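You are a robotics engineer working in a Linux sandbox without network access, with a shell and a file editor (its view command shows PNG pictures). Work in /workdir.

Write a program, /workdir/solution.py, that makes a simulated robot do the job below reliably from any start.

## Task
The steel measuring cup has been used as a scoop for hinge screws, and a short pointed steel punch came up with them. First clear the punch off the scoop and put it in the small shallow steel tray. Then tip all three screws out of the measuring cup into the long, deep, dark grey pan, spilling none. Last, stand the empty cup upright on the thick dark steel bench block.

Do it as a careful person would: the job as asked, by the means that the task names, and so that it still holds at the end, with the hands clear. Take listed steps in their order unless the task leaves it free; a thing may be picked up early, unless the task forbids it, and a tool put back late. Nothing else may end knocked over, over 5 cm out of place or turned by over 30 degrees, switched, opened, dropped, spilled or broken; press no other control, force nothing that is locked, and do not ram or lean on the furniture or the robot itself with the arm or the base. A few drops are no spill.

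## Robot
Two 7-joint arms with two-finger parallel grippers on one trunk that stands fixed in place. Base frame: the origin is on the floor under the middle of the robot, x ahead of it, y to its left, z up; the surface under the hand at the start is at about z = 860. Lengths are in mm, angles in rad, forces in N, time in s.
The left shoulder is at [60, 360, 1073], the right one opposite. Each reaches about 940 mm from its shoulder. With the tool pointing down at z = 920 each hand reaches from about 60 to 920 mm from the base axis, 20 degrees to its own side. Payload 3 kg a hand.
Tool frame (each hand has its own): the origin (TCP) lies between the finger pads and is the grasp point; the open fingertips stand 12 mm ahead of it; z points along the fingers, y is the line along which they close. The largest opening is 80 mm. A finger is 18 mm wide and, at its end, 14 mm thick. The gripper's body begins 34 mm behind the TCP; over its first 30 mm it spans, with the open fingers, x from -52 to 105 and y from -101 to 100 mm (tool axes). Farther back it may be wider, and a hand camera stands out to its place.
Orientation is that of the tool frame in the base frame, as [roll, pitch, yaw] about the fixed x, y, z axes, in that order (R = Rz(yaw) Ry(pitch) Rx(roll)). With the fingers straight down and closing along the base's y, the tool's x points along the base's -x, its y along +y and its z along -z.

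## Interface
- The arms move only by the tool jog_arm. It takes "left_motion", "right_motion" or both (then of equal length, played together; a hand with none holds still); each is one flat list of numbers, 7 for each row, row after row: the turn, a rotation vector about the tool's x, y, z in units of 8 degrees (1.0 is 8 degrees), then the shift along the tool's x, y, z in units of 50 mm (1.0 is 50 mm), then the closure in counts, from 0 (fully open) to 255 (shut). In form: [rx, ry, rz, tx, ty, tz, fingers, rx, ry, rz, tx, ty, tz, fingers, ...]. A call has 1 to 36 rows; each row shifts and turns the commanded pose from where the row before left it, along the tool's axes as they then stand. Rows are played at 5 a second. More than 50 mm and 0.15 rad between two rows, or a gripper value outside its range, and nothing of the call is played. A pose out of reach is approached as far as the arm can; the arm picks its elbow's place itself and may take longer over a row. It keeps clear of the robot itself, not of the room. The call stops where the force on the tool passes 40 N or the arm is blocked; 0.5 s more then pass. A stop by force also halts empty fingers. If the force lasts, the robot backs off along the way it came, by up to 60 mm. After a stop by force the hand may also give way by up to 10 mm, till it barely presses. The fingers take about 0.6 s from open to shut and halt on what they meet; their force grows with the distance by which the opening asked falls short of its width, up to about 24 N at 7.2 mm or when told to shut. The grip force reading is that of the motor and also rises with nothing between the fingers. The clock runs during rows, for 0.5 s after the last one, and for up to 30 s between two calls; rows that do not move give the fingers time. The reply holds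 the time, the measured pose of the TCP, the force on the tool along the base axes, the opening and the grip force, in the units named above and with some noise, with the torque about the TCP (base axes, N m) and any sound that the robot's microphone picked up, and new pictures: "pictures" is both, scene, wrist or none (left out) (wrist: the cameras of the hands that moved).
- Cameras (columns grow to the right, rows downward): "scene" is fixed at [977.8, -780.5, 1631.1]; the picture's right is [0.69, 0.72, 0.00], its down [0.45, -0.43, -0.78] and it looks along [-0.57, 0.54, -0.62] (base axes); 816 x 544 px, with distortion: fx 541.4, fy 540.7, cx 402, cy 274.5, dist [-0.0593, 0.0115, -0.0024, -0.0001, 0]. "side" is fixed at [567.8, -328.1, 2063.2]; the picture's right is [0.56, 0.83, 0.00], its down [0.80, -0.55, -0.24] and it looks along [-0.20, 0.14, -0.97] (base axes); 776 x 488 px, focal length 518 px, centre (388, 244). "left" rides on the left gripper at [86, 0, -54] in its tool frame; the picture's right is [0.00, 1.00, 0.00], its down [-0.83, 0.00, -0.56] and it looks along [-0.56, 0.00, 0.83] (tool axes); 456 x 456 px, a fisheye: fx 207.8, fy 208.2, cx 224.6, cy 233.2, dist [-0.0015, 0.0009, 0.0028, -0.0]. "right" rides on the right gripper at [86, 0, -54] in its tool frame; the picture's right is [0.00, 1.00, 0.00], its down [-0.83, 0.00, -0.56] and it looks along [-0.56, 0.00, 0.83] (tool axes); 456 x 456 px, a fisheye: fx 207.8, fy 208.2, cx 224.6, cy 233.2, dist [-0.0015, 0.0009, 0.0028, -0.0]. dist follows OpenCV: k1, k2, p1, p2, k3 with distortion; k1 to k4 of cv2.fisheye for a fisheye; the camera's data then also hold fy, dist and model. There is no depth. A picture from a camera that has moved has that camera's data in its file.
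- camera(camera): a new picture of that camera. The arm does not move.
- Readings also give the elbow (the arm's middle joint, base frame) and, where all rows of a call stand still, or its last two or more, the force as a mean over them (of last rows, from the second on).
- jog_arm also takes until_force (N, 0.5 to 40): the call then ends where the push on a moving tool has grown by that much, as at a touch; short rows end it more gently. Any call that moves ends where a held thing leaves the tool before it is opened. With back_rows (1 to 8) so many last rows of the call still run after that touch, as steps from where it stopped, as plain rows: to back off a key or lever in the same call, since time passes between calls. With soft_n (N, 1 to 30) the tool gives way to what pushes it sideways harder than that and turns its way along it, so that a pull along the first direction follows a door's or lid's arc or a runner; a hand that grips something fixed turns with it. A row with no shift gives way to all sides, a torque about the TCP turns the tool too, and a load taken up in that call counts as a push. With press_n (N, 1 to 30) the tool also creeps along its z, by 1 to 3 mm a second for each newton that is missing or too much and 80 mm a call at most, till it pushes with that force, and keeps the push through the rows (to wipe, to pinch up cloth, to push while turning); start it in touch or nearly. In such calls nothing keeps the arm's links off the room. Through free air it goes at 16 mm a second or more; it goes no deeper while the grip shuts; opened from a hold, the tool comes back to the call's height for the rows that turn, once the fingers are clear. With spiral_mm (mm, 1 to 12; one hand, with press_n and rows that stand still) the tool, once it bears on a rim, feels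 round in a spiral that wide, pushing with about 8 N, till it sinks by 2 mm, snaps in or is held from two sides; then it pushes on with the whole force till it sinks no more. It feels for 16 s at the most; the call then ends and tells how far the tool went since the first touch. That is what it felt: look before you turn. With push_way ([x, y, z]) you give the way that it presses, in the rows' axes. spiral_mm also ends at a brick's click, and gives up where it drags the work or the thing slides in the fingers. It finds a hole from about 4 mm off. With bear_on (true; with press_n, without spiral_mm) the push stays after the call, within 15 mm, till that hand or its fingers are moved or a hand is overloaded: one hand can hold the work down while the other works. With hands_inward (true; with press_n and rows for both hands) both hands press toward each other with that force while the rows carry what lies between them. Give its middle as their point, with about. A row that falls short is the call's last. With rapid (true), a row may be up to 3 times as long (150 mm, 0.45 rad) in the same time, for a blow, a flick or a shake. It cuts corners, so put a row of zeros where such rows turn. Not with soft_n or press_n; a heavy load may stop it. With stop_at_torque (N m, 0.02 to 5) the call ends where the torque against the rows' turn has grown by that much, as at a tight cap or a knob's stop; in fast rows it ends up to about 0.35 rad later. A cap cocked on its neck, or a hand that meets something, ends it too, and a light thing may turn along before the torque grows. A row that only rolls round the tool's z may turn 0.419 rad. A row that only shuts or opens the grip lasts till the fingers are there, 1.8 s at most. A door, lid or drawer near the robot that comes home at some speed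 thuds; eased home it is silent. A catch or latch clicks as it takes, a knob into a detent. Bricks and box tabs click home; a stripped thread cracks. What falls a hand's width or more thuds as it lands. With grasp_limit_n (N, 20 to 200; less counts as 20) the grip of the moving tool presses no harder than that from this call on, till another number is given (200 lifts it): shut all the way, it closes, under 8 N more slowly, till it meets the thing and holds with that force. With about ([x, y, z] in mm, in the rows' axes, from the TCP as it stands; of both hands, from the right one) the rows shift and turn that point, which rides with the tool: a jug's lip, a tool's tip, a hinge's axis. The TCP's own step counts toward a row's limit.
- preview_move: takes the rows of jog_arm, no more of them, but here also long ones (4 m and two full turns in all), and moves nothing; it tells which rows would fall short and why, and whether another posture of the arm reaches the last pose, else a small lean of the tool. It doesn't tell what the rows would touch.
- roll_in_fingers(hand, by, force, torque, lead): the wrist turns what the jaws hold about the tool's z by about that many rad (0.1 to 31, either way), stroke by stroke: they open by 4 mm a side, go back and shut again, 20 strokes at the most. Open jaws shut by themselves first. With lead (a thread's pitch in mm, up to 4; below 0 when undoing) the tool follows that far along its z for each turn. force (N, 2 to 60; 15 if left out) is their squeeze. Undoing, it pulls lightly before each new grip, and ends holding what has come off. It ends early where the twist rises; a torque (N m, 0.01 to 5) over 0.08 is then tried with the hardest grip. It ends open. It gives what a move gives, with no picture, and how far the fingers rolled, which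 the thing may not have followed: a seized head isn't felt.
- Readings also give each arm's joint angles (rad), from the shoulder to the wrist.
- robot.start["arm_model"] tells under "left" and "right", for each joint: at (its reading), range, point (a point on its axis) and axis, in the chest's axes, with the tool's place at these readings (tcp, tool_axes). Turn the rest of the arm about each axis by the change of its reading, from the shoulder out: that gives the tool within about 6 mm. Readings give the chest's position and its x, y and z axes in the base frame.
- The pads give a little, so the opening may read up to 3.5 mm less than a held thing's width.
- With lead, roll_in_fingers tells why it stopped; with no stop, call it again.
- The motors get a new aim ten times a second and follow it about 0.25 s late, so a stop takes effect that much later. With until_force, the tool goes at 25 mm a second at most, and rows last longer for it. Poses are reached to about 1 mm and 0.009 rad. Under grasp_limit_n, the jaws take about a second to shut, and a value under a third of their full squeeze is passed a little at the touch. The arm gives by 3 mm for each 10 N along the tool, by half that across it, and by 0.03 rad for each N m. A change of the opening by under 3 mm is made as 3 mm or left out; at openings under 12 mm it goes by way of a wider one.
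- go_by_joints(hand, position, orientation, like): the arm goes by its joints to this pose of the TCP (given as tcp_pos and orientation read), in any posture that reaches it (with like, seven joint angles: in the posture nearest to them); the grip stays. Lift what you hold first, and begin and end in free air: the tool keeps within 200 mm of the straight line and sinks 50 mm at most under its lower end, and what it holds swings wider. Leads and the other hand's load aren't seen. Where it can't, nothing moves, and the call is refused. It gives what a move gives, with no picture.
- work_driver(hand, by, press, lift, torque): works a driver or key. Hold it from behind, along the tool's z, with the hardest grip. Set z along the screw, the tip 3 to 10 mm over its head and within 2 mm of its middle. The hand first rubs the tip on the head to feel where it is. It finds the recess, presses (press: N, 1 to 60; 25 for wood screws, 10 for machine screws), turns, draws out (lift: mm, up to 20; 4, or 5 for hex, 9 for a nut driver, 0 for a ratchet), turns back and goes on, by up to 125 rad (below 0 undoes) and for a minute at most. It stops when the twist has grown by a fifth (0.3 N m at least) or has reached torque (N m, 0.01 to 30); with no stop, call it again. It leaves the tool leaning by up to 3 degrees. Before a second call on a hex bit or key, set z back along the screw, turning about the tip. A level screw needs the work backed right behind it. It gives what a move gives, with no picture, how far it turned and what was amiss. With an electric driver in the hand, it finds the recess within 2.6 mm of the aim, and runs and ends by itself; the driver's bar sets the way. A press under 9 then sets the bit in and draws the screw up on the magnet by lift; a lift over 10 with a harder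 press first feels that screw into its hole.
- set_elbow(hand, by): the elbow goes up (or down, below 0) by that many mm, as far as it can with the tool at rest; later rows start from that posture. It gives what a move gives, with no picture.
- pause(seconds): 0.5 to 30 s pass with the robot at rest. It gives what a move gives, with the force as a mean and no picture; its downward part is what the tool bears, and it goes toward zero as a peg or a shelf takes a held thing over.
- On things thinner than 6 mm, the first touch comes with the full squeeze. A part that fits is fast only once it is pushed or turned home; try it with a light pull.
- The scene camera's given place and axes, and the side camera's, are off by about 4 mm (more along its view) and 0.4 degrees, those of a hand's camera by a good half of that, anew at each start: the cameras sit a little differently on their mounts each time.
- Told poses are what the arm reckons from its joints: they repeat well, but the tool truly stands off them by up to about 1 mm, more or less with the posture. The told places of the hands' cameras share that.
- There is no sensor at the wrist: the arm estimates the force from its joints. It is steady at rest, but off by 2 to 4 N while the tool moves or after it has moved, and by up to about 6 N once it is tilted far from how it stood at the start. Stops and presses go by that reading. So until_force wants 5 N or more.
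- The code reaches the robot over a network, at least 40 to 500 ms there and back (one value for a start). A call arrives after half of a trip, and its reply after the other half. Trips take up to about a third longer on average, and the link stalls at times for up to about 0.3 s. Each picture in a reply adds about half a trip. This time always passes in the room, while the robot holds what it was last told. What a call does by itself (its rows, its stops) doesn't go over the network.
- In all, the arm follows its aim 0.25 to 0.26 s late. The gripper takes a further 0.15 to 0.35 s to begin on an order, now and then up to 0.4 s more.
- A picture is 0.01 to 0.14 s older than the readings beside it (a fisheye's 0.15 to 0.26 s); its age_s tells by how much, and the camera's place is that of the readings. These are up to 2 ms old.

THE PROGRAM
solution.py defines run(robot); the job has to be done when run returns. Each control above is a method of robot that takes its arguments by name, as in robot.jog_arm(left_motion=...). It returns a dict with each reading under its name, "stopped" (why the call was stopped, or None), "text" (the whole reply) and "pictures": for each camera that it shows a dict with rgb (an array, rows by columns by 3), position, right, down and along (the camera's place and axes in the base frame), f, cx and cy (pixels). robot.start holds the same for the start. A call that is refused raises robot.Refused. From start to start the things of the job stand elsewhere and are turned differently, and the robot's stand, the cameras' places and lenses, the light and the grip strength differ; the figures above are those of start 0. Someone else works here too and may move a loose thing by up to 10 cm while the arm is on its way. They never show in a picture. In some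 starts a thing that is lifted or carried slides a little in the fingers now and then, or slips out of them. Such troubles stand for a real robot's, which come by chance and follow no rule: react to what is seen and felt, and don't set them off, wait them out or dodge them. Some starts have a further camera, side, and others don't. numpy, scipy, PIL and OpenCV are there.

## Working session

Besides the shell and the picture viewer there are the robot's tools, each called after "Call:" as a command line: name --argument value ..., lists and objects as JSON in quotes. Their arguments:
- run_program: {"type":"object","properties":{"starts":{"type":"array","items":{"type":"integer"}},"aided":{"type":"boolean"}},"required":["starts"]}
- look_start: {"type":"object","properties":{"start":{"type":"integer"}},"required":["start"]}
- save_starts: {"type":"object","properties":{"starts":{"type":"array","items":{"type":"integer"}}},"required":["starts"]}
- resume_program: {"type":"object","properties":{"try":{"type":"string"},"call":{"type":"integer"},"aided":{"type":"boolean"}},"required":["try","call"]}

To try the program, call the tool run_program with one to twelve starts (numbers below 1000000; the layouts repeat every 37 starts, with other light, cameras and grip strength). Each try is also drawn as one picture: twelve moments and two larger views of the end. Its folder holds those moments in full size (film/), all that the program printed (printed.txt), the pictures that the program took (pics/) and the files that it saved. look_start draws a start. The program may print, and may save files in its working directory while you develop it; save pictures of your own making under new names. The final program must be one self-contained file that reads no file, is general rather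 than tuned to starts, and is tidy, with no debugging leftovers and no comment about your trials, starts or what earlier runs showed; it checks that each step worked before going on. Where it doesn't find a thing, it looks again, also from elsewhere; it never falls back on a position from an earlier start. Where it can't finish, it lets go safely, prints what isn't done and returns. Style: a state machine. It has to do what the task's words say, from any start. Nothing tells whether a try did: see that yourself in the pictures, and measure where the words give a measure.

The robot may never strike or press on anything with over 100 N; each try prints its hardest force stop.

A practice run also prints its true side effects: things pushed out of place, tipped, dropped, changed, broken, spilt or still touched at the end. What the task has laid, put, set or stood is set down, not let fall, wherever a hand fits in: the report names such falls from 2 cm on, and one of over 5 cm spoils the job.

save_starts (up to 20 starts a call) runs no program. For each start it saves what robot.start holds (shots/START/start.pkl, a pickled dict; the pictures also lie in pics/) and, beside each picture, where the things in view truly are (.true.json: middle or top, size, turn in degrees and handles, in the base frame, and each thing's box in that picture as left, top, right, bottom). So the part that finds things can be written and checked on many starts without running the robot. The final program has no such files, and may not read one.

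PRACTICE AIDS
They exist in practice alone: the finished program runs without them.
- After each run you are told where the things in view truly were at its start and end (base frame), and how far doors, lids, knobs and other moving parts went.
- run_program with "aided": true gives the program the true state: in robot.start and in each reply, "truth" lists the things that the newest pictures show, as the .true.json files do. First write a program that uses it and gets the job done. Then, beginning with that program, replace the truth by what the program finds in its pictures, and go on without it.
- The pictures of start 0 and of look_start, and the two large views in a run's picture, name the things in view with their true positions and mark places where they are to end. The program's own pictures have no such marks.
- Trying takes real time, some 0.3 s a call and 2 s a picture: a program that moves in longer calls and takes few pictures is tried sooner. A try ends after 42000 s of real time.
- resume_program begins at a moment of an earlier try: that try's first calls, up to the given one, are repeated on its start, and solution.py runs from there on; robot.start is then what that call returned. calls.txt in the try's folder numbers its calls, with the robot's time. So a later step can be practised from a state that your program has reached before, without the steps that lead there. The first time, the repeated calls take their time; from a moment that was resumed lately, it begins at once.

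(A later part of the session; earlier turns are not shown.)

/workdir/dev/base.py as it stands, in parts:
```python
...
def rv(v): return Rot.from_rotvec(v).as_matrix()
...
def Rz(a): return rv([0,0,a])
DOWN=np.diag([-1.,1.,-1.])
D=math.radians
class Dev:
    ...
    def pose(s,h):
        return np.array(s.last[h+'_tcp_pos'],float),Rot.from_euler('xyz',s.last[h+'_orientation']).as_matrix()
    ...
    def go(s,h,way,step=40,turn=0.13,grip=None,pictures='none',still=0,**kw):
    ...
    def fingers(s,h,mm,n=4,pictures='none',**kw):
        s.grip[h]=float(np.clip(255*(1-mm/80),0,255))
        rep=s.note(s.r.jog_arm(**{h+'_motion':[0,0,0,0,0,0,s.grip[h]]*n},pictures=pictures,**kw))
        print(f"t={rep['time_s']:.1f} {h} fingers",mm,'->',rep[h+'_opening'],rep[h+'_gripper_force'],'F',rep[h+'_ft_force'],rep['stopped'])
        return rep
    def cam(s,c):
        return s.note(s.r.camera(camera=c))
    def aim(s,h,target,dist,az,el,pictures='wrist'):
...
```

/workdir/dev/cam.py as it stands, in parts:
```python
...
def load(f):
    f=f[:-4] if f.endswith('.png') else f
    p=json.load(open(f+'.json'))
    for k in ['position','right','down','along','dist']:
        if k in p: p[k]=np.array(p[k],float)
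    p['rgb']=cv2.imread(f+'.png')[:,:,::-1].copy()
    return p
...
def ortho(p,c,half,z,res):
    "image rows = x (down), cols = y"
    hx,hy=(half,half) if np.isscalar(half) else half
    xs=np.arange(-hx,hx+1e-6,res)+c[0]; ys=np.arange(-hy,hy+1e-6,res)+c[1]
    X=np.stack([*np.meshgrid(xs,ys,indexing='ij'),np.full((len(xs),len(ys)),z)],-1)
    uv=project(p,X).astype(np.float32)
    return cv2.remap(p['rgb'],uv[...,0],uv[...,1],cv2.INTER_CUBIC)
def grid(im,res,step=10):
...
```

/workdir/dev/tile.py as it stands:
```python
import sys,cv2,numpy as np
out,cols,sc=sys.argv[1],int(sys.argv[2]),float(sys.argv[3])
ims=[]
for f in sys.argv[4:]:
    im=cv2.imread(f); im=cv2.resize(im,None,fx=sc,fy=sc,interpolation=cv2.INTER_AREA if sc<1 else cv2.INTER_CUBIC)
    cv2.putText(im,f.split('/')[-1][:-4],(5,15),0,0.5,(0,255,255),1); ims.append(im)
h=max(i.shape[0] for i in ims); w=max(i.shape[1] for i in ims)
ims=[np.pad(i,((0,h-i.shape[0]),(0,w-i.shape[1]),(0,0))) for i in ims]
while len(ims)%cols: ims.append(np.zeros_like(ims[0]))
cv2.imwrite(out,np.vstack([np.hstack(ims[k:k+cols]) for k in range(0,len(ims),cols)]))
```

View /tmp/a.png

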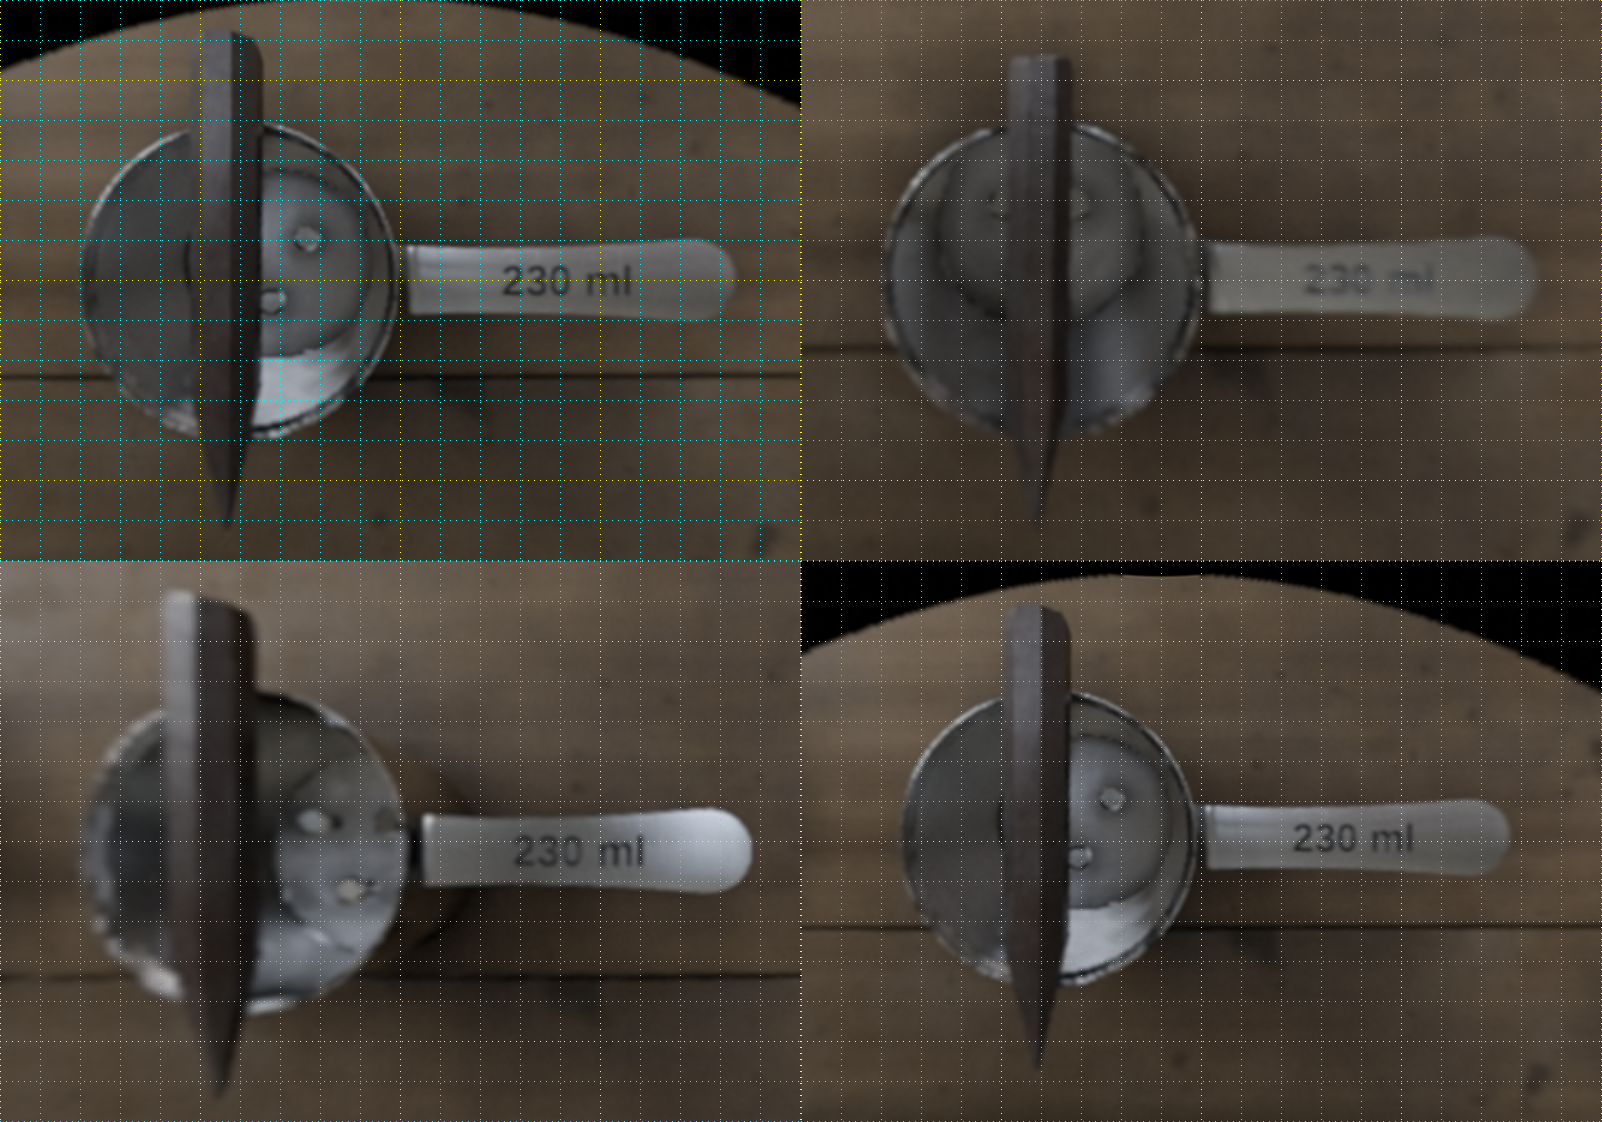

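```bash
cd /workdir; python3 - <<'E'
import sys; sys.path.insert(0,'dev')
from cam import *
s=pickle.load(open('shots/0/start.pkl','rb'))
ims=[grid(ortho(s['pictures'][c],(600,0),(500,1000),860,2.5),2.5,100) for c in ['scene','side','left','right']]
cv2.imwrite('/tmp/a.png',np.vstack([np.hstack(ims[:2]),np.hstack(ims[2:])])[:,:,::-1])
E
python3 dev/tile.py /tmp/b.png 1 0.8 runs/003_start0/film.png
```

```text
(no output)
```

View /tmp/a.png

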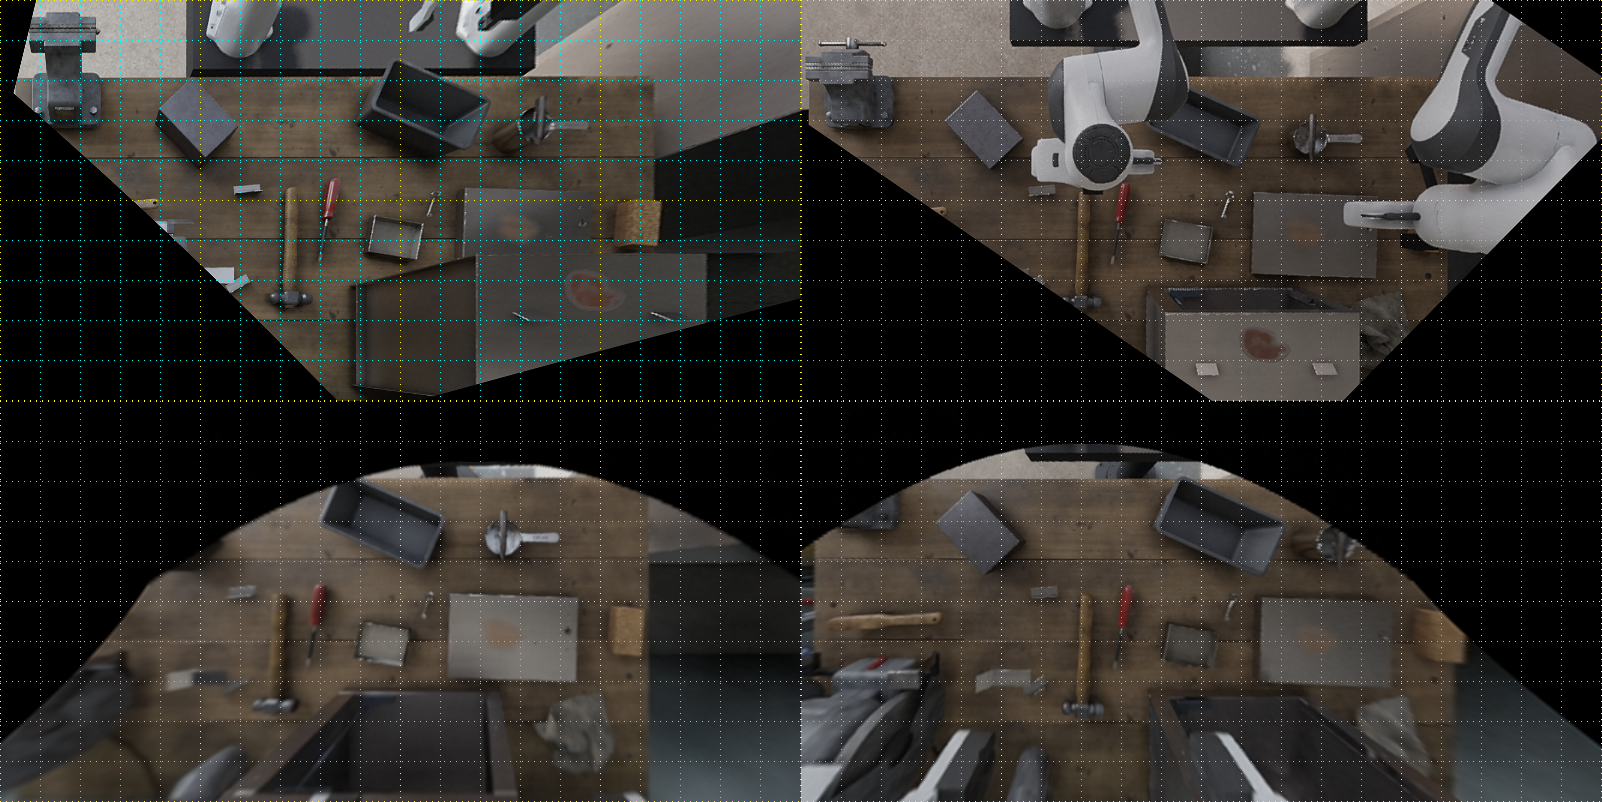

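View /tmp/b.png

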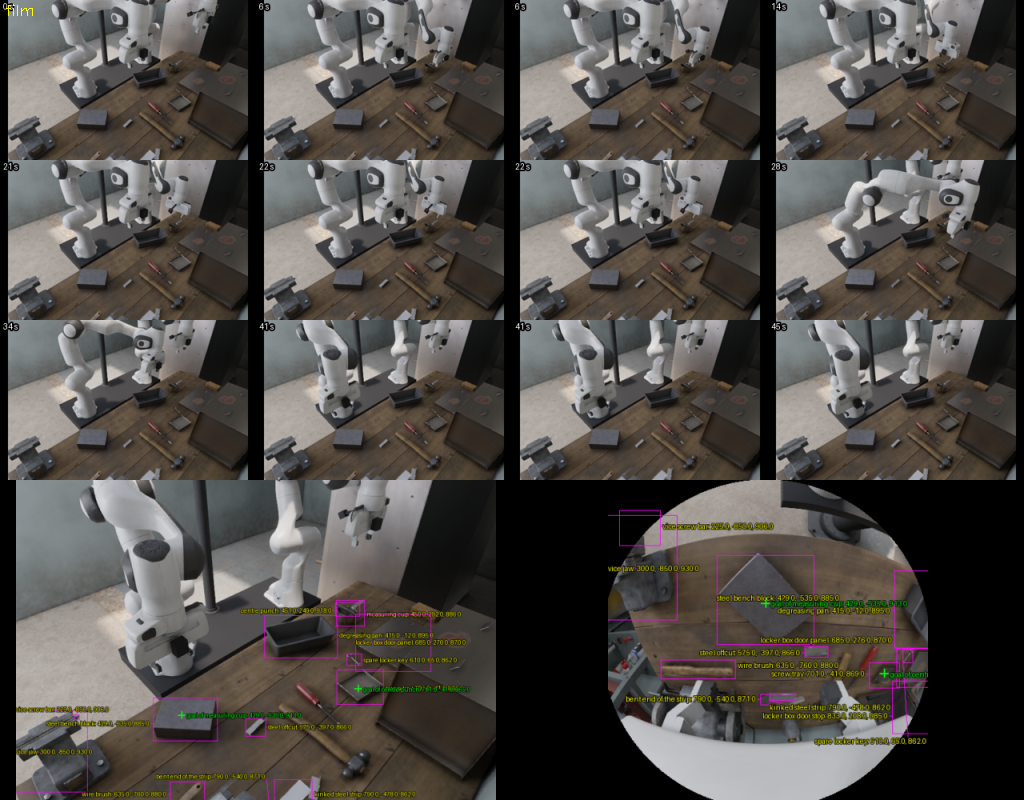

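```bash
cd /workdir; python3 - <<'E'
import sys; sys.path.insert(0,'dev')
from cam import *
ims=[]
for i,c in [(3,'left'),(2,'left'),(3,'scene'),(1,'scene')]:
    s=pickle.load(open(f'shots/{i}/start.pkl','rb'))
    ims.append(grid(ortho(s['pictures'][c],(300,1000),(900,900),0,4),4,100))
cv2.imwrite('/tmp/a.png',np.hstack(ims)[:,:,::-1])
E
cat > dev/kin.py <<'E'
import numpy as np
from scipy.spatial.transform import Rotation as Rot
def rot(axis,a):
    x,y,z=axis; K=np.array([[0,-z,y],[z,0,-x],[-y,x,0]])
    return np.eye(3)+np.sin(a)*K+(1-np.cos(a))*K@K
class Kin:
    def __init__(s,start,h):
        m=start['arm_model'][h]; C=np.array(start['chest axes']).T; c=np.array(start['chest position'])
        s.at=np.array(m['at']); s.lim=np.array(m['range'])
        s.pt=np.array(m['point'])@C.T+c; s.ax=np.array(m['axis'])@C.T; s.ax/=np.linalg.norm(s.ax,axis=1)[:,None]
        s.tcp=C@np.array(m['tcp'])+c; s.R=Rot.from_matrix(C@np.array(m['tool_axes']).T).as_matrix()
    def fk(s,q):
        R=np.eye(3); t=np.zeros(3); P=[];A=[]
        for i in range(7):
            P.append(R@s.pt[i]+t); A.append(R@s.ax[i])
            Q=rot(s.ax[i],q[i]-s.at[i]); t=t+R@(s.pt[i]-Q@s.pt[i]); R=R@Q
        return R@s.tcp+t,R@s.R,np.array(P),np.array(A)
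E
python3 - <<'E'
import sys,re; sys.path.insert(0,'dev')
from kin import *
import pickle
s=pickle.load(open('shots/0/start.pkl','rb'))
K={h:Kin(s,h) for h in ['left','right']}
for l in open('runs/003_start0/printed.txt'):
    m=re.match(r't=\S+ (\w+) err.* q (\[.*\])',l)
    if m:
        p,R,P,A=K[m[1]].fk(eval(m[2])); print(m[1],p.round(1),Rot.from_matrix(R).as_euler('xyz').round(3),P[3].round())
E
```

```text
left [ 480.4  248.9 1087.3] [ 3.141e+00 -1.000e-03  3.141e+00] [  27.  360. 1398.]
left [480.4 248.6 998.6] [3.141e+00 1.000e-03 3.139e+00] [  64.  353. 1400.]
left [520.3 280.5 957.3] [ 3.141 -0.    -3.141] [ 120.  349. 1394.]
left [450.2 247.8 957.7] [3.141e+00 1.000e-03 3.141e+00] [  61.  352. 1400.]
left [370.7 248.5 899.5] [-3.141e+00  1.000e-03 -3.133e+00] [  37.  354. 1399.]
left [451.9 278.8 979. ] [-3.139 -0.     1.57 ] [  48.  388. 1398.]
left [451.  208.6 958.2] [3.14e+00 1.00e-03 1.57e+00] [  78.  364. 1399.]
left [ 450.1  249.3 1018.1] [ 3.139  0.005 -1.58 ] [  21.  348. 1397.]
left [ 450.3  248.6 1218.5] [-3.14   0.004  3.141] [  -9.  389. 1391.]
right [ 701.2  -41.  1120. ] [3.142e+00 1.000e-03 3.140e+00] [ 280. -271. 1297.]
right [700.5 -42.7 947.5] [-3.14 -0.    3.14] [ 299. -269. 1276.]
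right [ 700.2  -41.1 1120.1] [ 3.141e+00  1.000e-03 -3.141e+00] [ 279. -270. 1298.]
right [ 414.9  -10.9 1119.7] [ 3.141e+00  1.000e-03 -3.140e+00] [  62. -328. 1398.]
right [ 415.4  -11.6 1001.7] [ 3.140e+00  2.000e-03 -3.141e+00] [ 100. -311. 1394.]
right [ 413.9  -11.9 1120.3] [ 3.140e+00  1.000e-03 -3.141e+00] [  60. -329. 1398.]
right [ 429.4 -533.6 1121.8] [-3.134e+00  1.000e-03 -3.138e+00] [ -26. -391. 1387.]
right [ 429.7 -535.6  981.6] [ 3.141  0.006 -3.141] [  31. -397. 1396.]
right [ 429.  -534.2 1120.9] [-3.141e+00 -2.000e-03 -3.141e+00] [ -25. -393. 1387.]
```

View /tmp/a.png

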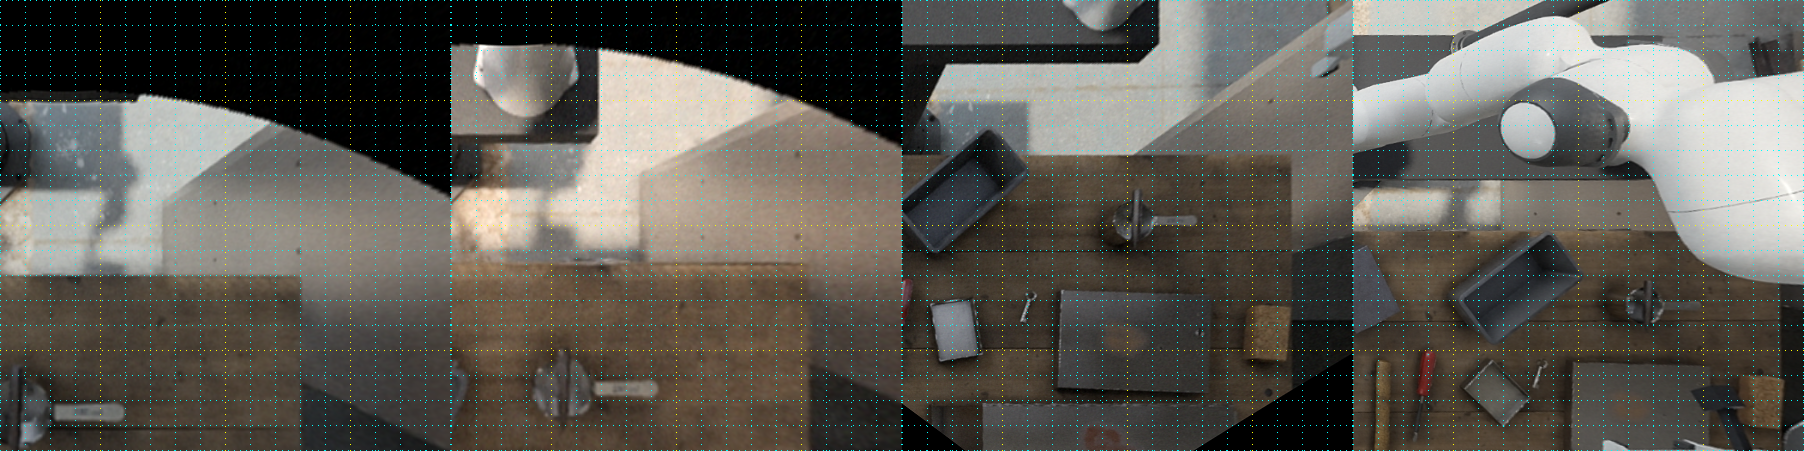

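```bash
cd /workdir; cat > dev/e2.py <<'E'
def cupR(az,tip=0):
    "cup frame: x along handle, z up; az = azimuth of handle; tip = forward tip"
    return Rz(az)@rv([0,-tip,0])
def hold(theta,u,dz=0):
    z=np.array([-math.sin(theta),0,-math.cos(theta)]); x=np.array([-math.cos(theta),0,math.sin(theta)])
    return np.array([u,0,-2.0])+dz*z,np.array([x,np.cross(z,x),z]).T
def run(robot):
    d=Dev(robot); T=d.truth
    pu=np.array(T['centre punch']['centre']); tr=np.array(T['screw tray']['centre'])
    g=pu+[-10,0,6.5]
    d.go('right',[([400,-420,1200],DOWN)])
    d.go('left',[(g+[0,0,100],DOWN),(g+[0,0,30],DOWN)],grip=140,still=2,pictures='wrist')
    d.go('left',[(g,DOWN)],step=10,still=1,pictures='wrist')
    d.fingers('left',0,pictures='wrist')
    d.go('left',[(g+[0,0,30],DOWN)],step=10)
    d.go('left',[(g+[0,0,100],DOWN)],pictures='wrist',still=2)
    a=D(T['screw tray']['yaw']); cands=[(a+s*D(33)+k*math.pi+math.pi)%(2*math.pi)-math.pi for s in(1,-1) for k in(0,1)]
    a=min(cands,key=abs); R=Rz(a)@DOWN
    t=tr-10*np.array([math.cos(a),math.sin(a),0]); t[2]=876
    d.go('left',[(t+[0,0,140],R),(t+[0,0,50],R)],pictures='wrist',still=2)
    d.go('left',[(t+[0,0,12],R)],step=15)
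    d.go('left',[(t+[0,0,-6],R)],step=3,until_force=5,pictures='wrist')
    d.fingers('left',30,pictures='wrist')
    d.go('left',[(t+[0,0,30],R)],step=10)
    d.go('left',[(t+[0,0,140],R)],pictures='wrist',still=2)
    print(d.truth['centre punch'])
    cu=np.array(T['measuring cup']['centre']); az=D(T['measuring cup']['yaw'])
    c=np.array([cu[0]-43*math.cos(az),cu[1]-43*math.sin(az),912])
    hp,hR=hold(D(45),65)
    def tool(c,R): return c+R@hp,R@hR
    p,R=tool(c,cupR(az))
    d.go('left',[(p+[0,0,150],DOWN),(p+[0,20,80],R)],pictures='wrist',still=2,grip=110)
    d.go('left',[(p-30*R[:,2],R)],pictures='wrist',still=2)
    d.go('left',[(p,R)],pictures='both',still=2,step=10)
    d.fingers('left',0,pictures='wrist')
    d.go('left',[tool(c+[0,0,20],cupR(az))],step=5,pictures='wrist',still=2)
    print(d.truth['measuring cup'])
    d.go('left',[tool(c+[0,0,100],cupR(az))],step=20,pictures='wrist',still=2)
    print(d.truth['measuring cup'])
    pan=np.array(T['degreasing pan']['centre']); az=D(T['degreasing pan']['yaw']+180)
    lip=np.array([pan[0],pan[1],1010.])
    def at(tip,z):
        R=cupR(az,D(tip)); return tool(np.array([lip[0],lip[1],z])-R@[-39,0,0],R)
    d.go('left',[at(0,1010)],step=25,pictures='wrist',still=2)
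    for tip,z in [(30,990),(60,965),(80,950),(95,950),(105,950),(115,950),(125,950)]:
        d.go('left',[at(tip,z)],step=15,turn=0.08,pictures='wrist',still=3)
        print(tip,d.truth['measuring cup'],[t['centre'] for t in d.raw if t['name']=='hinge screw'])
    d.cam('scene')
    d.go('left',[at(95,960),at(60,975),at(30,1000),at(0,1020)],step=25,pictures='wrist',still=2)
    az=D(90)
    d.go('left',[tool(c+[0,0,110],cupR(az)),tool(c+[0,0,12],cupR(az))],step=25,pictures='wrist',still=2)
    print(d.truth['measuring cup'])
    d.go('left',[tool(c+[0,0,-6],cupR(az))],step=3,until_force=5,pictures='wrist')
    d.fingers('left',45,pictures='wrist')
    p,R=d.pose('left')
    d.go('left',[(p-40*R[:,2],R),(p+[0,20,150],R),([pan[0]+40,pan[1],1060],DOWN)],pictures='wrist',still=2)
E
cat dev/base.py dev/e2.py > solution.py
```

```text
(no output)
```

Call:
run_program --starts '[0]' --aided true

```text
start 0: the program ran to its end; ended at 78 s after 32 calls; force stops 0; side effects: none; picture: runs/004_start0/film.png
truly, at the start (base frame, mm): centre punch middle [451.0, 249.0, 918.0], turned -91.0 degrees; screw tray middle [701.0, -41.0, 869.0], turned -100.0 degrees; measuring cup middle [450.0, 292.0, 886.0], turned 90.0 degrees; degreasing pan middle [415.0, -12.0, 895.0], turned -114.0 degrees; steel bench block middle [429.0, -535.0, 885.0], turned 44.0 degrees; left fixing tab middle [922.0, 170.0, 1125.0], turned to 50.0 degrees (shut 0.0, open 60.0); screwdriver middle [657.0, -206.0, 872.0], turned -10.0 degrees; steel offcut middle [575.0, -397.0, 866.0], turned -85.0 degrees; locker box door stop middle [833.0, 208.0, 985.0], turned to 40.0 degrees (shut -45.0, open 60.0); locker box door panel middle [685.0, 276.0, 870.0], turned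 -92.0 degrees; right fixing tab middle [922.0, -60.0, 1125.0], turned to 50.0 degrees (shut 0.0, open 60.0); spare locker key middle [610.0, 65.0, 862.0], turned -20.0 degrees; locker box hinge middle [834.0, -55.0, 985.0], turned to 0.0 degrees (shut 0.0, open 95.0)
truly, at the end (base frame, mm): centre punch middle [701.0, -41.0, 869.0], turned -43.0 degrees; screw tray middle [701.0, -41.0, 869.0], turned -100.0 degrees; measuring cup middle [450.0, 293.0, 886.0], turned 90.0 degrees; degreasing pan middle [415.0, -12.0, 895.0], turned -114.0 degrees; hinge screw middle [419.0, -108.0, 867.0], turned 138.0 degrees; hinge screw middle [424.0, -10.0, 870.0], turned -29.0 degrees; hinge screw middle [456.0, 20.0, 868.0], turned 160.0 degrees; steel bench block middle [429.0, -535.0, 885.0], turned 44.0 degrees; spare locker key middle [610.0, 65.0, 862.0], turned -20.0 degrees; screwdriver middle [657.0, -206.0, 872.0], turned -10.0 degrees; steel offcut middle [575.0, -397.0, 866.0], turned -85.0 degrees; locker box hinge middle [834.0, -55.0, 985.0], turned to 0.0 degrees (shut 0.0, open 95.0); locker box door panel middle [685.0, 276.0, 870.0], turned -92.0 degrees; locker box door stop middle [833.0, 208.0, 985.0], turned to 40.0 degrees (shut -45.0, open 60.0)
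truly, parts that move: left fixing tab turns from 0 (shut) to 60 (open) degrees: 50 at the start, 50 to 50 on the way, 50 at the end; locker box door stop turns from -45 (shut) to 60 (open) degrees: 40 at the start, 40 to 40 on the way, 40 at the end; right fixing tab turns from 0 (shut) to 60 (open) degrees: 50 at the start, 50 to 50 on the way, 50 at the end; locker box hinge turns from 0 (shut) to 95 (open) degrees: 0 at the start, 0 to 0 on the way, 0 at the end; locker box door lock barrel turns from 0 (shut) to 360 (open) degrees: -0 at the start, -0 to -0 on the way, -0 at the end
measuring cup', 'centre': [422.0, 5.0, 1034.0], 'size': [165.0, 78.0, 52.0], 'yaw': -119.0, 'tilt': 95, 'foot_top_z': [950.0, 1119.0], 'handles': [[410.0, -21.0, 1081.0]]} [[420.0, 33.0, 970.0], [428.0, 28.0, 968.0], [434.0, 25.0, 967.0]]
t=55.8 left err [ 0.1  0.2 -0.4] [ 0.001 -0.001 -0.002] F [1.7, 2.3, 0.7] T [-0.16, -0.07, 0.05] open 17.8 24.1 q [-0.944, -0.887, 1.791, 1.833, -0.108, 1.517, 1.925]
105 {'name': 'measuring cup', 'centre': [416.0, -8.0, 1036.0], 'size': [165.0, 78.0, 52.0], 'yaw': -115.0, 'tilt': 106, 'foot_top_z': [950.0, 1123.0], 'handles': [[401.0, -41.0, 1077.0]]} [[418.0, 2.0, 965.0], [425.0, 3.0, 967.0]]
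t=57.7 left err [-0.2 -0.7 -0.5] [ 0.002  0.004 -0.002] F [1.6, 3.1, 1.4] T [-0.3, -0.04, 0.05] open 18.1 24.2 q [-0.963, -1.086, 1.785, 1.735, -0.087, 1.607, 1.862]
115 {'name': 'measuring cup', 'centre': [410.0, -23.0, 1035.0], 'size': [165.0, 78.0, 52.0], 'yaw': -114.0, 'tilt': 115, 'foot_top_z': [950.0, 1121.0], 'handles': [[392.0, -62.0, 1069.0]]} [[424.0, -10.0, 870.0], [456.0, 20.0, 868.0]]
t=59.7 left err [0.2 0.6 0.6] [-0.004  0.004  0.   ] F [2.5, 2.4, 0.7] T [-0.26, -0.2, 0.25] open 18.1 24.2 q [-0.983, -1.246, 1.784, 1.651, -0.103, 1.684, 1.822]
125 {'name': 'measuring cup', 'centre': [404.0, -35.0, 1033.0], 'size': [165.0, 78.0, 52.0], 'yaw': -114.0, 'tilt': 125, 'foot_top_z': [951.0, 1115.0], 'handles': [[385.0, -79.0, 1059.0]]} [[424.0, -10.0, 870.0], [456.0, 20.0, 868.0]]
t=64.9 left err [-0.  -0.1  0.7] [ 0.003 -0.006  0.004] F [2.5, 0.9, -1.8] T [-0.2, 0.31, -0.38] open 18.1 23.7 q [-0.574, -0.113, 0.925, 2.36, 0.977, 1.169, 0.941]
t=68.8 left err [ 0.1 -0.3  0. ] [-0.002  0.003 -0.003] F [1.8, 1.7, -2.4] T [-0.27, 0.19, -0.4] open 18.1 23.4 q [-0.768, -0.08, 0.609, 2.628, 1.002, 1.047, 0.667]
{'name': 'measuring cup', 'centre': [450.0, 294.0, 898.0], 'size': [165.0, 78.0, 52.0], 'yaw': 90.0, 'tilt': 0, 'foot_top_z': [871.0, 925.0], 'handles': [[449.0, 342.0, 922.0]]}
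STOPPED stopped in row 7 (left hand): the force on the tool changed by as much as was asked; the commanded pose now lies on the row's line, as far along as the tool got
t=71.0 left err [0.  0.2 5.6] [-0.002  0.003 -0.003] F [1.1, 1.5, -1.8] T [-0.39, 0.22, -0.34] open 18.1 24.3 q [-0.764, -0.038, 0.609, 2.628, 1.005, 1.009, 0.648]
t=72.8 left fingers 45 -> 45.1 0.1 F [0.9, 1.6, -1.2] None
t=78.0 left err [-0.2 -0.4 -0.2] [ 0.004 -0.005 -0.001] F [0.1, 0.5, 0.3] T [-0.1, -0.03, -0.23] open 45.1 0.0 q [-0.705, -0.033, 1.454, 2.103, 0.031, 1.04, 0.733]
```

```bash
cd /workdir; cut -c1-230 runs/004_start0/printed.txt | head -38; P=runs/004_start0/pics; ls $P/*.png | wc -l; python3 dev/tile.py /tmp/a.png 6 0.72 $(ls $P/*_left.png | tail -n +2 | head -24)
```

```text
t=2.4 right err [ 0.   0.8 -0.3] [0.001 0.    0.001] F [-0.6, 1.8, -0.3] T [-0.12, -0.05, 0.21] open 79.9 0.2 q [-0.035, -0.682, -0.099, 2.368, -0.063, 1.452, -0.105]
t=5.5 left err [0.1 0.2 0.3] [-0.001  0.002 -0.002] F [0.0, 0.1, 1.8] T [-0.01, 0.01, -0.18] open 35.9 0.0 q [0.195, -0.267, 0.093, 2.698, 0.037, 0.71, 0.253]
t=7.2 left err [ 0.3 -0.1  0. ] [-0.001  0.002 -0.002] F [0.4, 0.9, 3.2] T [-0.09, 0.15, -0.1] open 35.9 0.1 q [0.192, -0.19, 0.096, 2.719, 0.031, 0.613, 0.257]
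t=9.2 left fingers 0 -> 14.4 24.0 F [0.6, 0.4, 2.6] None
t=10.7 left err [-0.1  0.4 -0.4] [-0.001  0.002 -0.002] F [0.1, 0.4, -0.8] T [-0.24, -0.04, -0.2] open 14.4 24.2 q [0.194, -0.265, 0.093, 2.698, 0.038, 0.71, 0.253]
t=12.2 left err [-0.8 -0.3  0.4] [ 0.004 -0.005  0.006] F [0.8, 1.1, -0.5] T [-0.11, 0.03, 0.0] open 14.4 24.2 q [0.194, -0.408, 0.091, 2.621, 0.04, 0.925, 0.258]
t=16.0 left err [ 0.2 -0.8  0.3] [ 0.     0.002 -0.004] F [0.1, 1.8, -0.1] T [-0.2, 0.15, -0.2] open 14.4 24.4 q [0.452, 0.824, 0.182, 1.213, -0.145, 1.121, 1.456]
t=17.3 left err [ 0.  -0.1  0.2] [-0.006 -0.003  0.005] F [-0.4, 0.1, 0.1] T [-0.09, -0.01, -0.11] open 14.4 24.0 q [0.454, 0.86, 0.171, 1.25, -0.147, 1.037, 1.466]
STOPPED stopped in row 6 (left hand): the force on the tool changed by as much as was asked; the commanded pose now lies on the row's line, as far along as the tool got
t=19.2 left err [0.8 0.1 5.9] [-0.     0.003 -0.004] F [0.6, 1.2, 1.5] T [-0.2, 0.12, -0.19] open 14.4 24.4 q [0.457, 0.887, 0.168, 1.234, -0.15, 1.035, 1.459]
t=21.2 left fingers 30 -> 30.3 0.0 F [1.0, -0.2, 1.8] None
t=22.8 left err [-0.3  0.2 -0.2] [ 0.003 -0.003  0.003] F [0.2, 0.0, 0.2] T [0.02, 0.14, -0.12] open 30.3 0.1 q [0.459, 0.841, 0.168, 1.236, -0.147, 1.077, 1.464]
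t=24.4 left err [-0.2 -0.2  0.4] [ 0.003 -0.004  0.003] F [2.3, -0.2, 1.2] T [-0.01, 0.37, -0.16] open 30.3 0.1 q [0.468, 0.747, 0.169, 1.108, -0.124, 1.293, 1.45]
{'name': 'centre punch', 'centre': [701.0, -41.0, 869.0], 'size': [15.0, 114.0, 15.0], 'yaw': -43.0, 'tilt': 0, 'foot_top_z': [862.0, 877.0]}
t=30.6 left err [ 1.3  1.  -0.7] [-0.004  0.006 -0.003] F [1.0, 2.5, -0.8] T [-0.45, 0.23, -0.3] open 45.5 0.1 q [-0.03, -0.22, -0.206, 2.599, 0.81, 1.14, 0.846]
t=32.1 left err [-0.2  0.2  0.5] [ 0.003 -0.003  0.002] F [1.0, 3.0, -1.7] T [-0.42, 0.1, -0.43] open 45.5 0.0 q [-0.012, -0.089, -0.206, 2.627, 0.906, 1.035, 0.702]
t=34.1 left err [ 0.1 -0.6 -0.3] [-0.004  0.002  0.002] F [2.2, 1.9, -1.4] T [-0.28, 0.28, -0.53] open 45.5 0.0 q [0.021, -0.033, -0.175, 2.634, 0.99, 0.988, 0.661]
t=36.4 left fingers 0 -> 17.8 24.6 F [2.0, 2.0, -1.4] None
t=38.6 left err [0.9 0.1 0.3] [ 0.     0.003 -0.006] F [1.4, 1.6, -3.6] T [-0.55, 0.26, -0.37] open 17.8 23.7 q [0.014, -0.089, -0.176, 2.632, 0.939, 1.018, 0.717]
{'name': 'measuring cup', 'centre': [450.0, 294.0, 907.0], 'size': [165.0, 78.0, 52.0], 'yaw': 90.0, 'tilt': 0, 'foot_top_z': [880.0, 933.0], 'handles': [[451.0, 342.0, 931.0]]}
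t=40.5 left err [-1.2  0.5 -0.2] [-0.001 -0.005 -0.001] F [0.9, 1.6, -1.8] T [-0.32, 0.32, -0.38] open 17.8 23.8 q [-0.014, -0.29, -0.173, 2.618, 0.817, 1.136, 0.909]
{'name': 'measuring cup', 'centre': [449.0, 294.0, 986.0], 'size': [165.0, 78.0, 52.0], 'yaw': 90.0, 'tilt': 0, 'foot_top_z': [959.0, 1013.0], 'handles': [[448.0, 343.0, 1010.0]]}
t=43.7 left err [ 0.6 -0.6  0. ] [-0.003 -0.003  0.001] F [2.3, 1.9, -1.5] T [-0.34, 0.29, -0.4] open 17.8 23.9 q [0.265, -0.047, 0.106, 2.37, 0.927, 1.096, 0.955]
t=46.5 left err [-0.4 -0.2 -0.1] [-0. -0. -0.] F [0.4, 0.7, -0.4] T [-0.13, 0.11, -0.2] open 17.8 24.1 q [0.297, -0.164, 0.258, 2.349, 0.374, 0.949, 1.484]
30 {'name': 'measuring cup', 'centre': [449.0, 65.0, 1009.0], 'size': [165.0, 78.0, 52.0], 'yaw': 66.0, 'tilt': 30, 'foot_top_z': [945.0, 1073.0], 'handles': [[461.0, 93.0, 1054.0]]} [[416.0, 28.0, 960.0], [424.0, 23.0, 959.0], [4
t=49.2 left err [0.8 0.4 0.3] [ 0.003  0.004 -0.004] F [0.3, 0.8, 0.0] T [-0.07, 0.07, -0.21] open 17.8 24.2 q [0.312, -0.089, 0.466, 2.199, -0.229, 1.129, 2.032]
60 {'name': 'measuring cup', 'centre': [441.0, 47.0, 1024.0], 'size': [165.0, 78.0, 52.0], 'yaw': 66.0, 'tilt': 61, 'foot_top_z': [940.0, 1109.0], 'handles': [[442.0, 50.0, 1078.0]]} [[421.0, 38.0, 957.0], [428.0, 32.0, 956.0], [4
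t=51.7 left err [-0.4 -0.3  0. ] [ 0.001 -0.002  0.007] F [0.1, 1.1, 1.0] T [-0.22, -0.06, -0.16] open 17.8 23.4 q [-0.866, -0.368, 1.717, 2.056, -0.202, 1.293, 2.056]
80 {'name': 'measuring cup', 'centre': [430.0, 24.0, 1027.0], 'size': [165.0, 78.0, 52.0], 'yaw': 68.0, 'tilt': 81, 'foot_top_z': [941.0, 1112.0], 'handles': [[424.0, 10.0, 1079.0]]} [[420.0, 37.0, 958.0], [428.0, 31.0, 956.0], [4
t=53.8 left err [-0.2  0.3 -0.2] [-0.003 -0.003  0.001] F [0.6, 1.6, 0.7] T [-0.17, -0.05, 0.01] open 17.8 24.1 q [-0.92, -0.681, 1.778, 1.927, -0.136, 1.424, 1.983]
95 {'name': 'measuring cup', 'centre': [422.0, 5.0, 1034.0], 'size': [165.0, 78.0, 52.0], 'yaw': -119.0, 'tilt': 95, 'foot_top_z': [950.0, 1119.0], 'handles': [[410.0, -21.0, 1081.0]]} [[420.0, 33.0, 970.0], [428.0, 28.0, 968.0], 
t=55.8 left err [ 0.1  0.2 -0.4] [ 0.001 -0.001 -0.002] F [1.7, 2.3, 0.7] T [-0.16, -0.07, 0.05] open 17.8 24.1 q [-0.944, -0.887, 1.791, 1.833, -0.108, 1.517, 1.925]
105 {'name': 'measuring cup', 'centre': [416.0, -8.0, 1036.0], 'size': [165.0, 78.0, 52.0], 'yaw': -115.0, 'tilt': 106, 'foot_top_z': [950.0, 1123.0], 'handles': [[401.0, -41.0, 1077.0]]} [[418.0, 2.0, 965.0], [425.0, 3.0, 967.0]]
t=57.7 left err [-0.2 -0.7 -0.5] [ 0.002  0.004 -0.002] F [1.6, 3.1, 1.4] T [-0.3, -0.04, 0.05] open 18.1 24.2 q [-0.963, -1.086, 1.785, 1.735, -0.087, 1.607, 1.862]
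115 {'name': 'measuring cup', 'centre': [410.0, -23.0, 1035.0], 'size': [165.0, 78.0, 52.0], 'yaw': -114.0, 'tilt': 115, 'foot_top_z': [950.0, 1121.0], 'handles': [[392.0, -62.0, 1069.0]]} [[424.0, -10.0, 870.0], [456.0, 20.0, 868
t=59.7 left err [0.2 0.6 0.6] [-0.004  0.004  0.   ] F [2.5, 2.4, 0.7] T [-0.26, -0.2, 0.25] open 18.1 24.2 q [-0.983, -1.246, 1.784, 1.651, -0.103, 1.684, 1.822]
125 {'name': 'measuring cup', 'centre': [404.0, -35.0, 1033.0], 'size': [165.0, 78.0, 52.0], 'yaw': -114.0, 'tilt': 125, 'foot_top_z': [951.0, 1115.0], 'handles': [[385.0, -79.0, 1059.0]]} [[424.0, -10.0, 870.0], [456.0, 20.0, 868
t=64.9 left err [-0.  -0.1  0.7] [ 0.003 -0.006  0.004] F [2.5, 0.9, -1.8] T [-0.2, 0.31, -0.38] open 18.1 23.7 q [-0.574, -0.113, 0.925, 2.36, 0.977, 1.169, 0.941]
33
```

View /tmp/a.png

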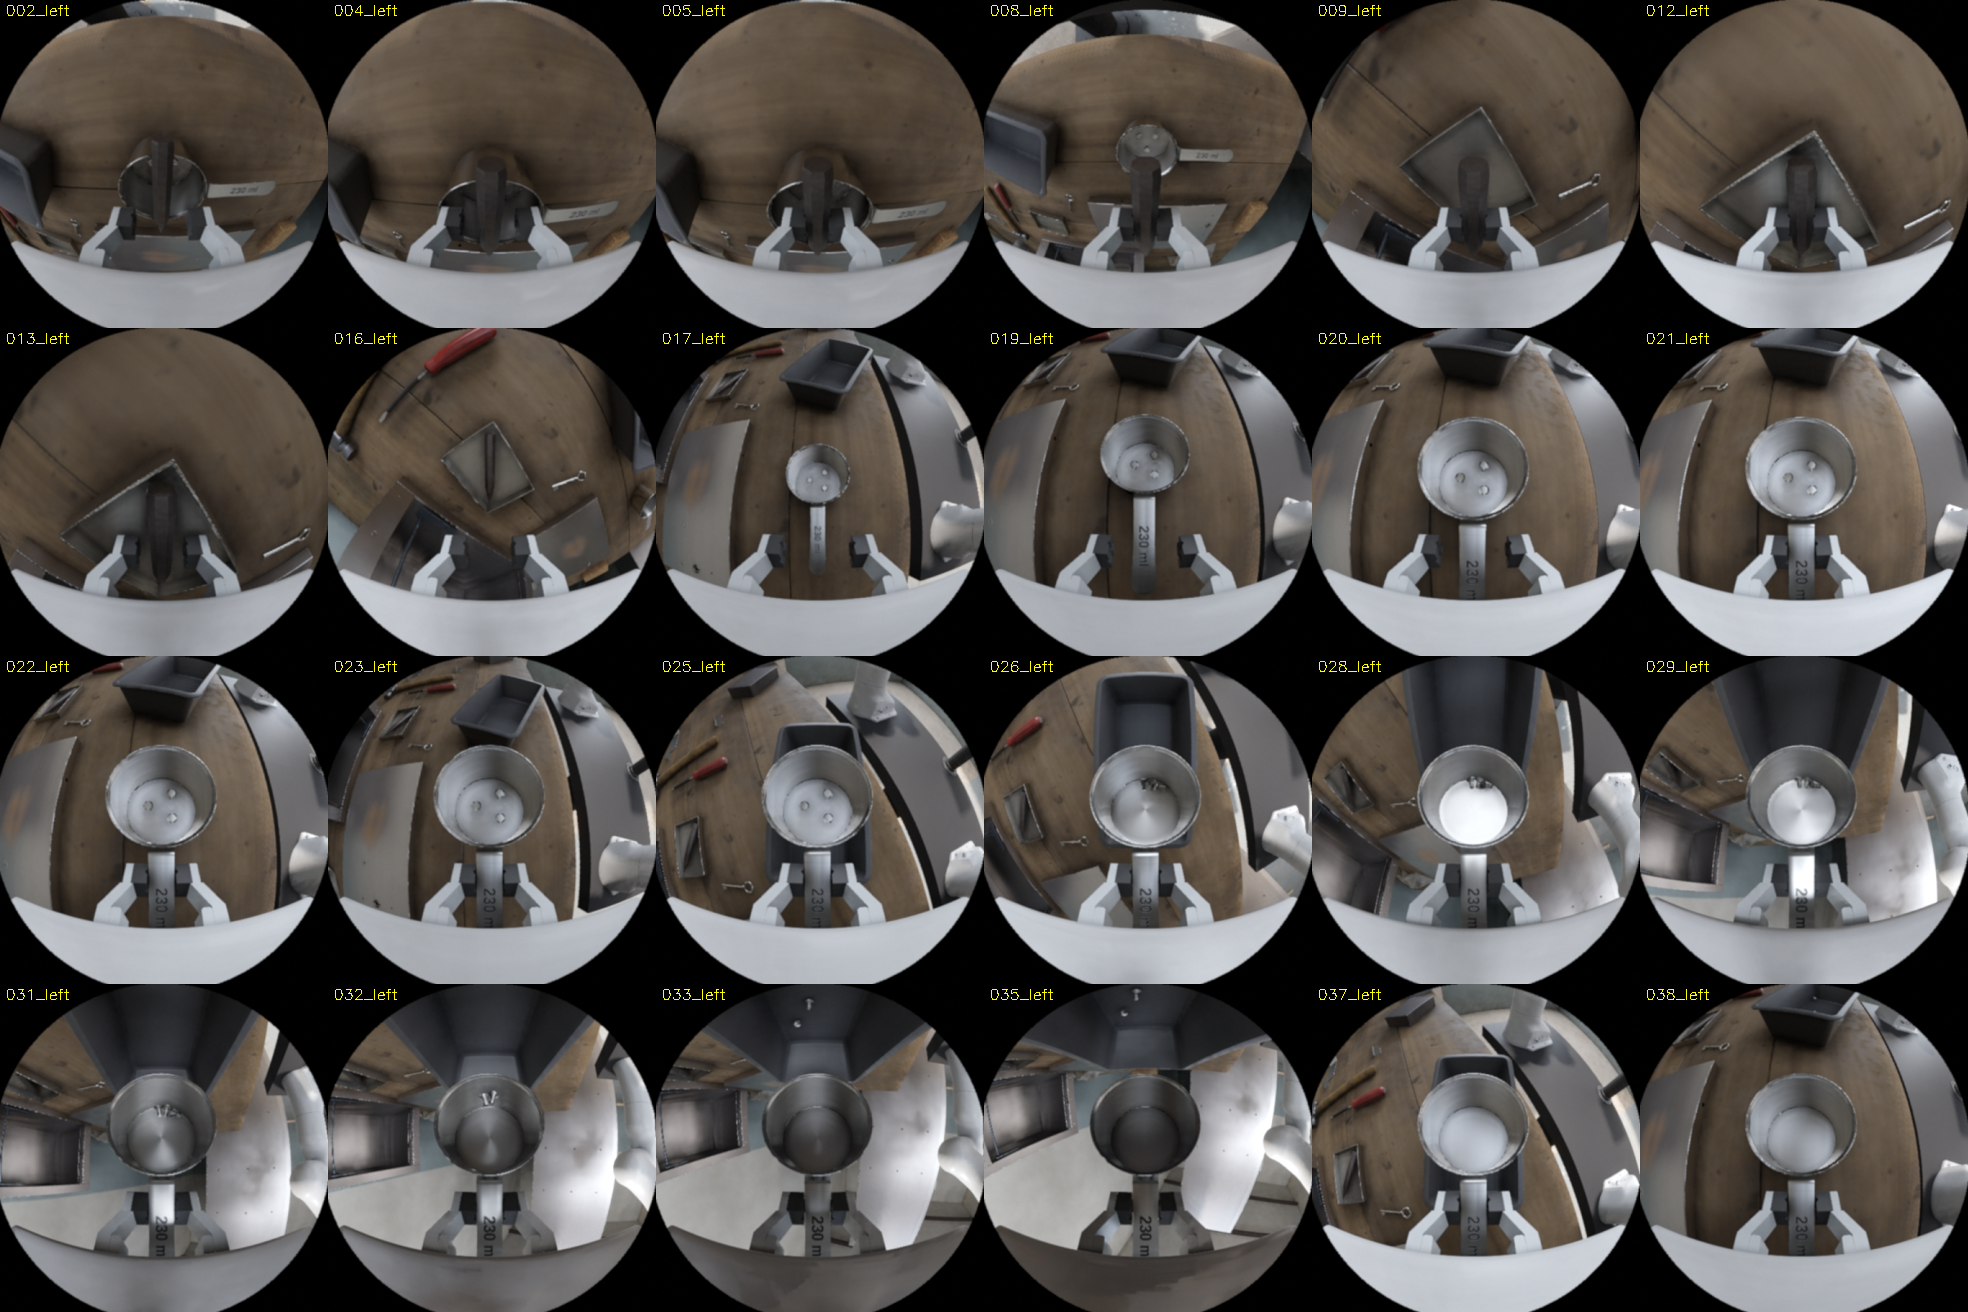

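```bash
cd /workdir; cat > dev/e3.py <<'E'
def run(robot):
    d=Dev(robot)
    c=np.array([450,60,1150.])
    d.go('left',[(c,DOWN)])
    p,R=d.aim('right',c+[0,0,90],420,D(90),D(0))
    d.go('right',[([450,-330,1250],Rz(D(90))@DOWN),(p,R)],pictures='wrist',still=3)
    d.go('left',[(c,Rz(D(90))@DOWN)],still=2); d.cam('right')
    d.go('left',[(c,Rz(D(-90))@DOWN)],still=2,grip=200); d.cam('right')
    d.go('left',[(c+[0,-170,60],Rz(D(0))@DOWN)],still=2); d.cam('right')
    d.go('left',[(c+[0,-170,60],Rz(D(-90))@DOWN)],still=2); d.cam('right')
    t=time.time()
    for k in range(5): r=robot.preview_move(left_motion=[0,0,0,-1,0,0,0,0,0,10,0,0,0,0,0,0,20,0,0,0,0,0,10,0,0,0,0,0])
    print(time.time()-t,{k:v for k,v in r.items() if k!='truth'})
E
cat dev/base.py dev/e3.py > solution.py
```

```text
(no output)
```

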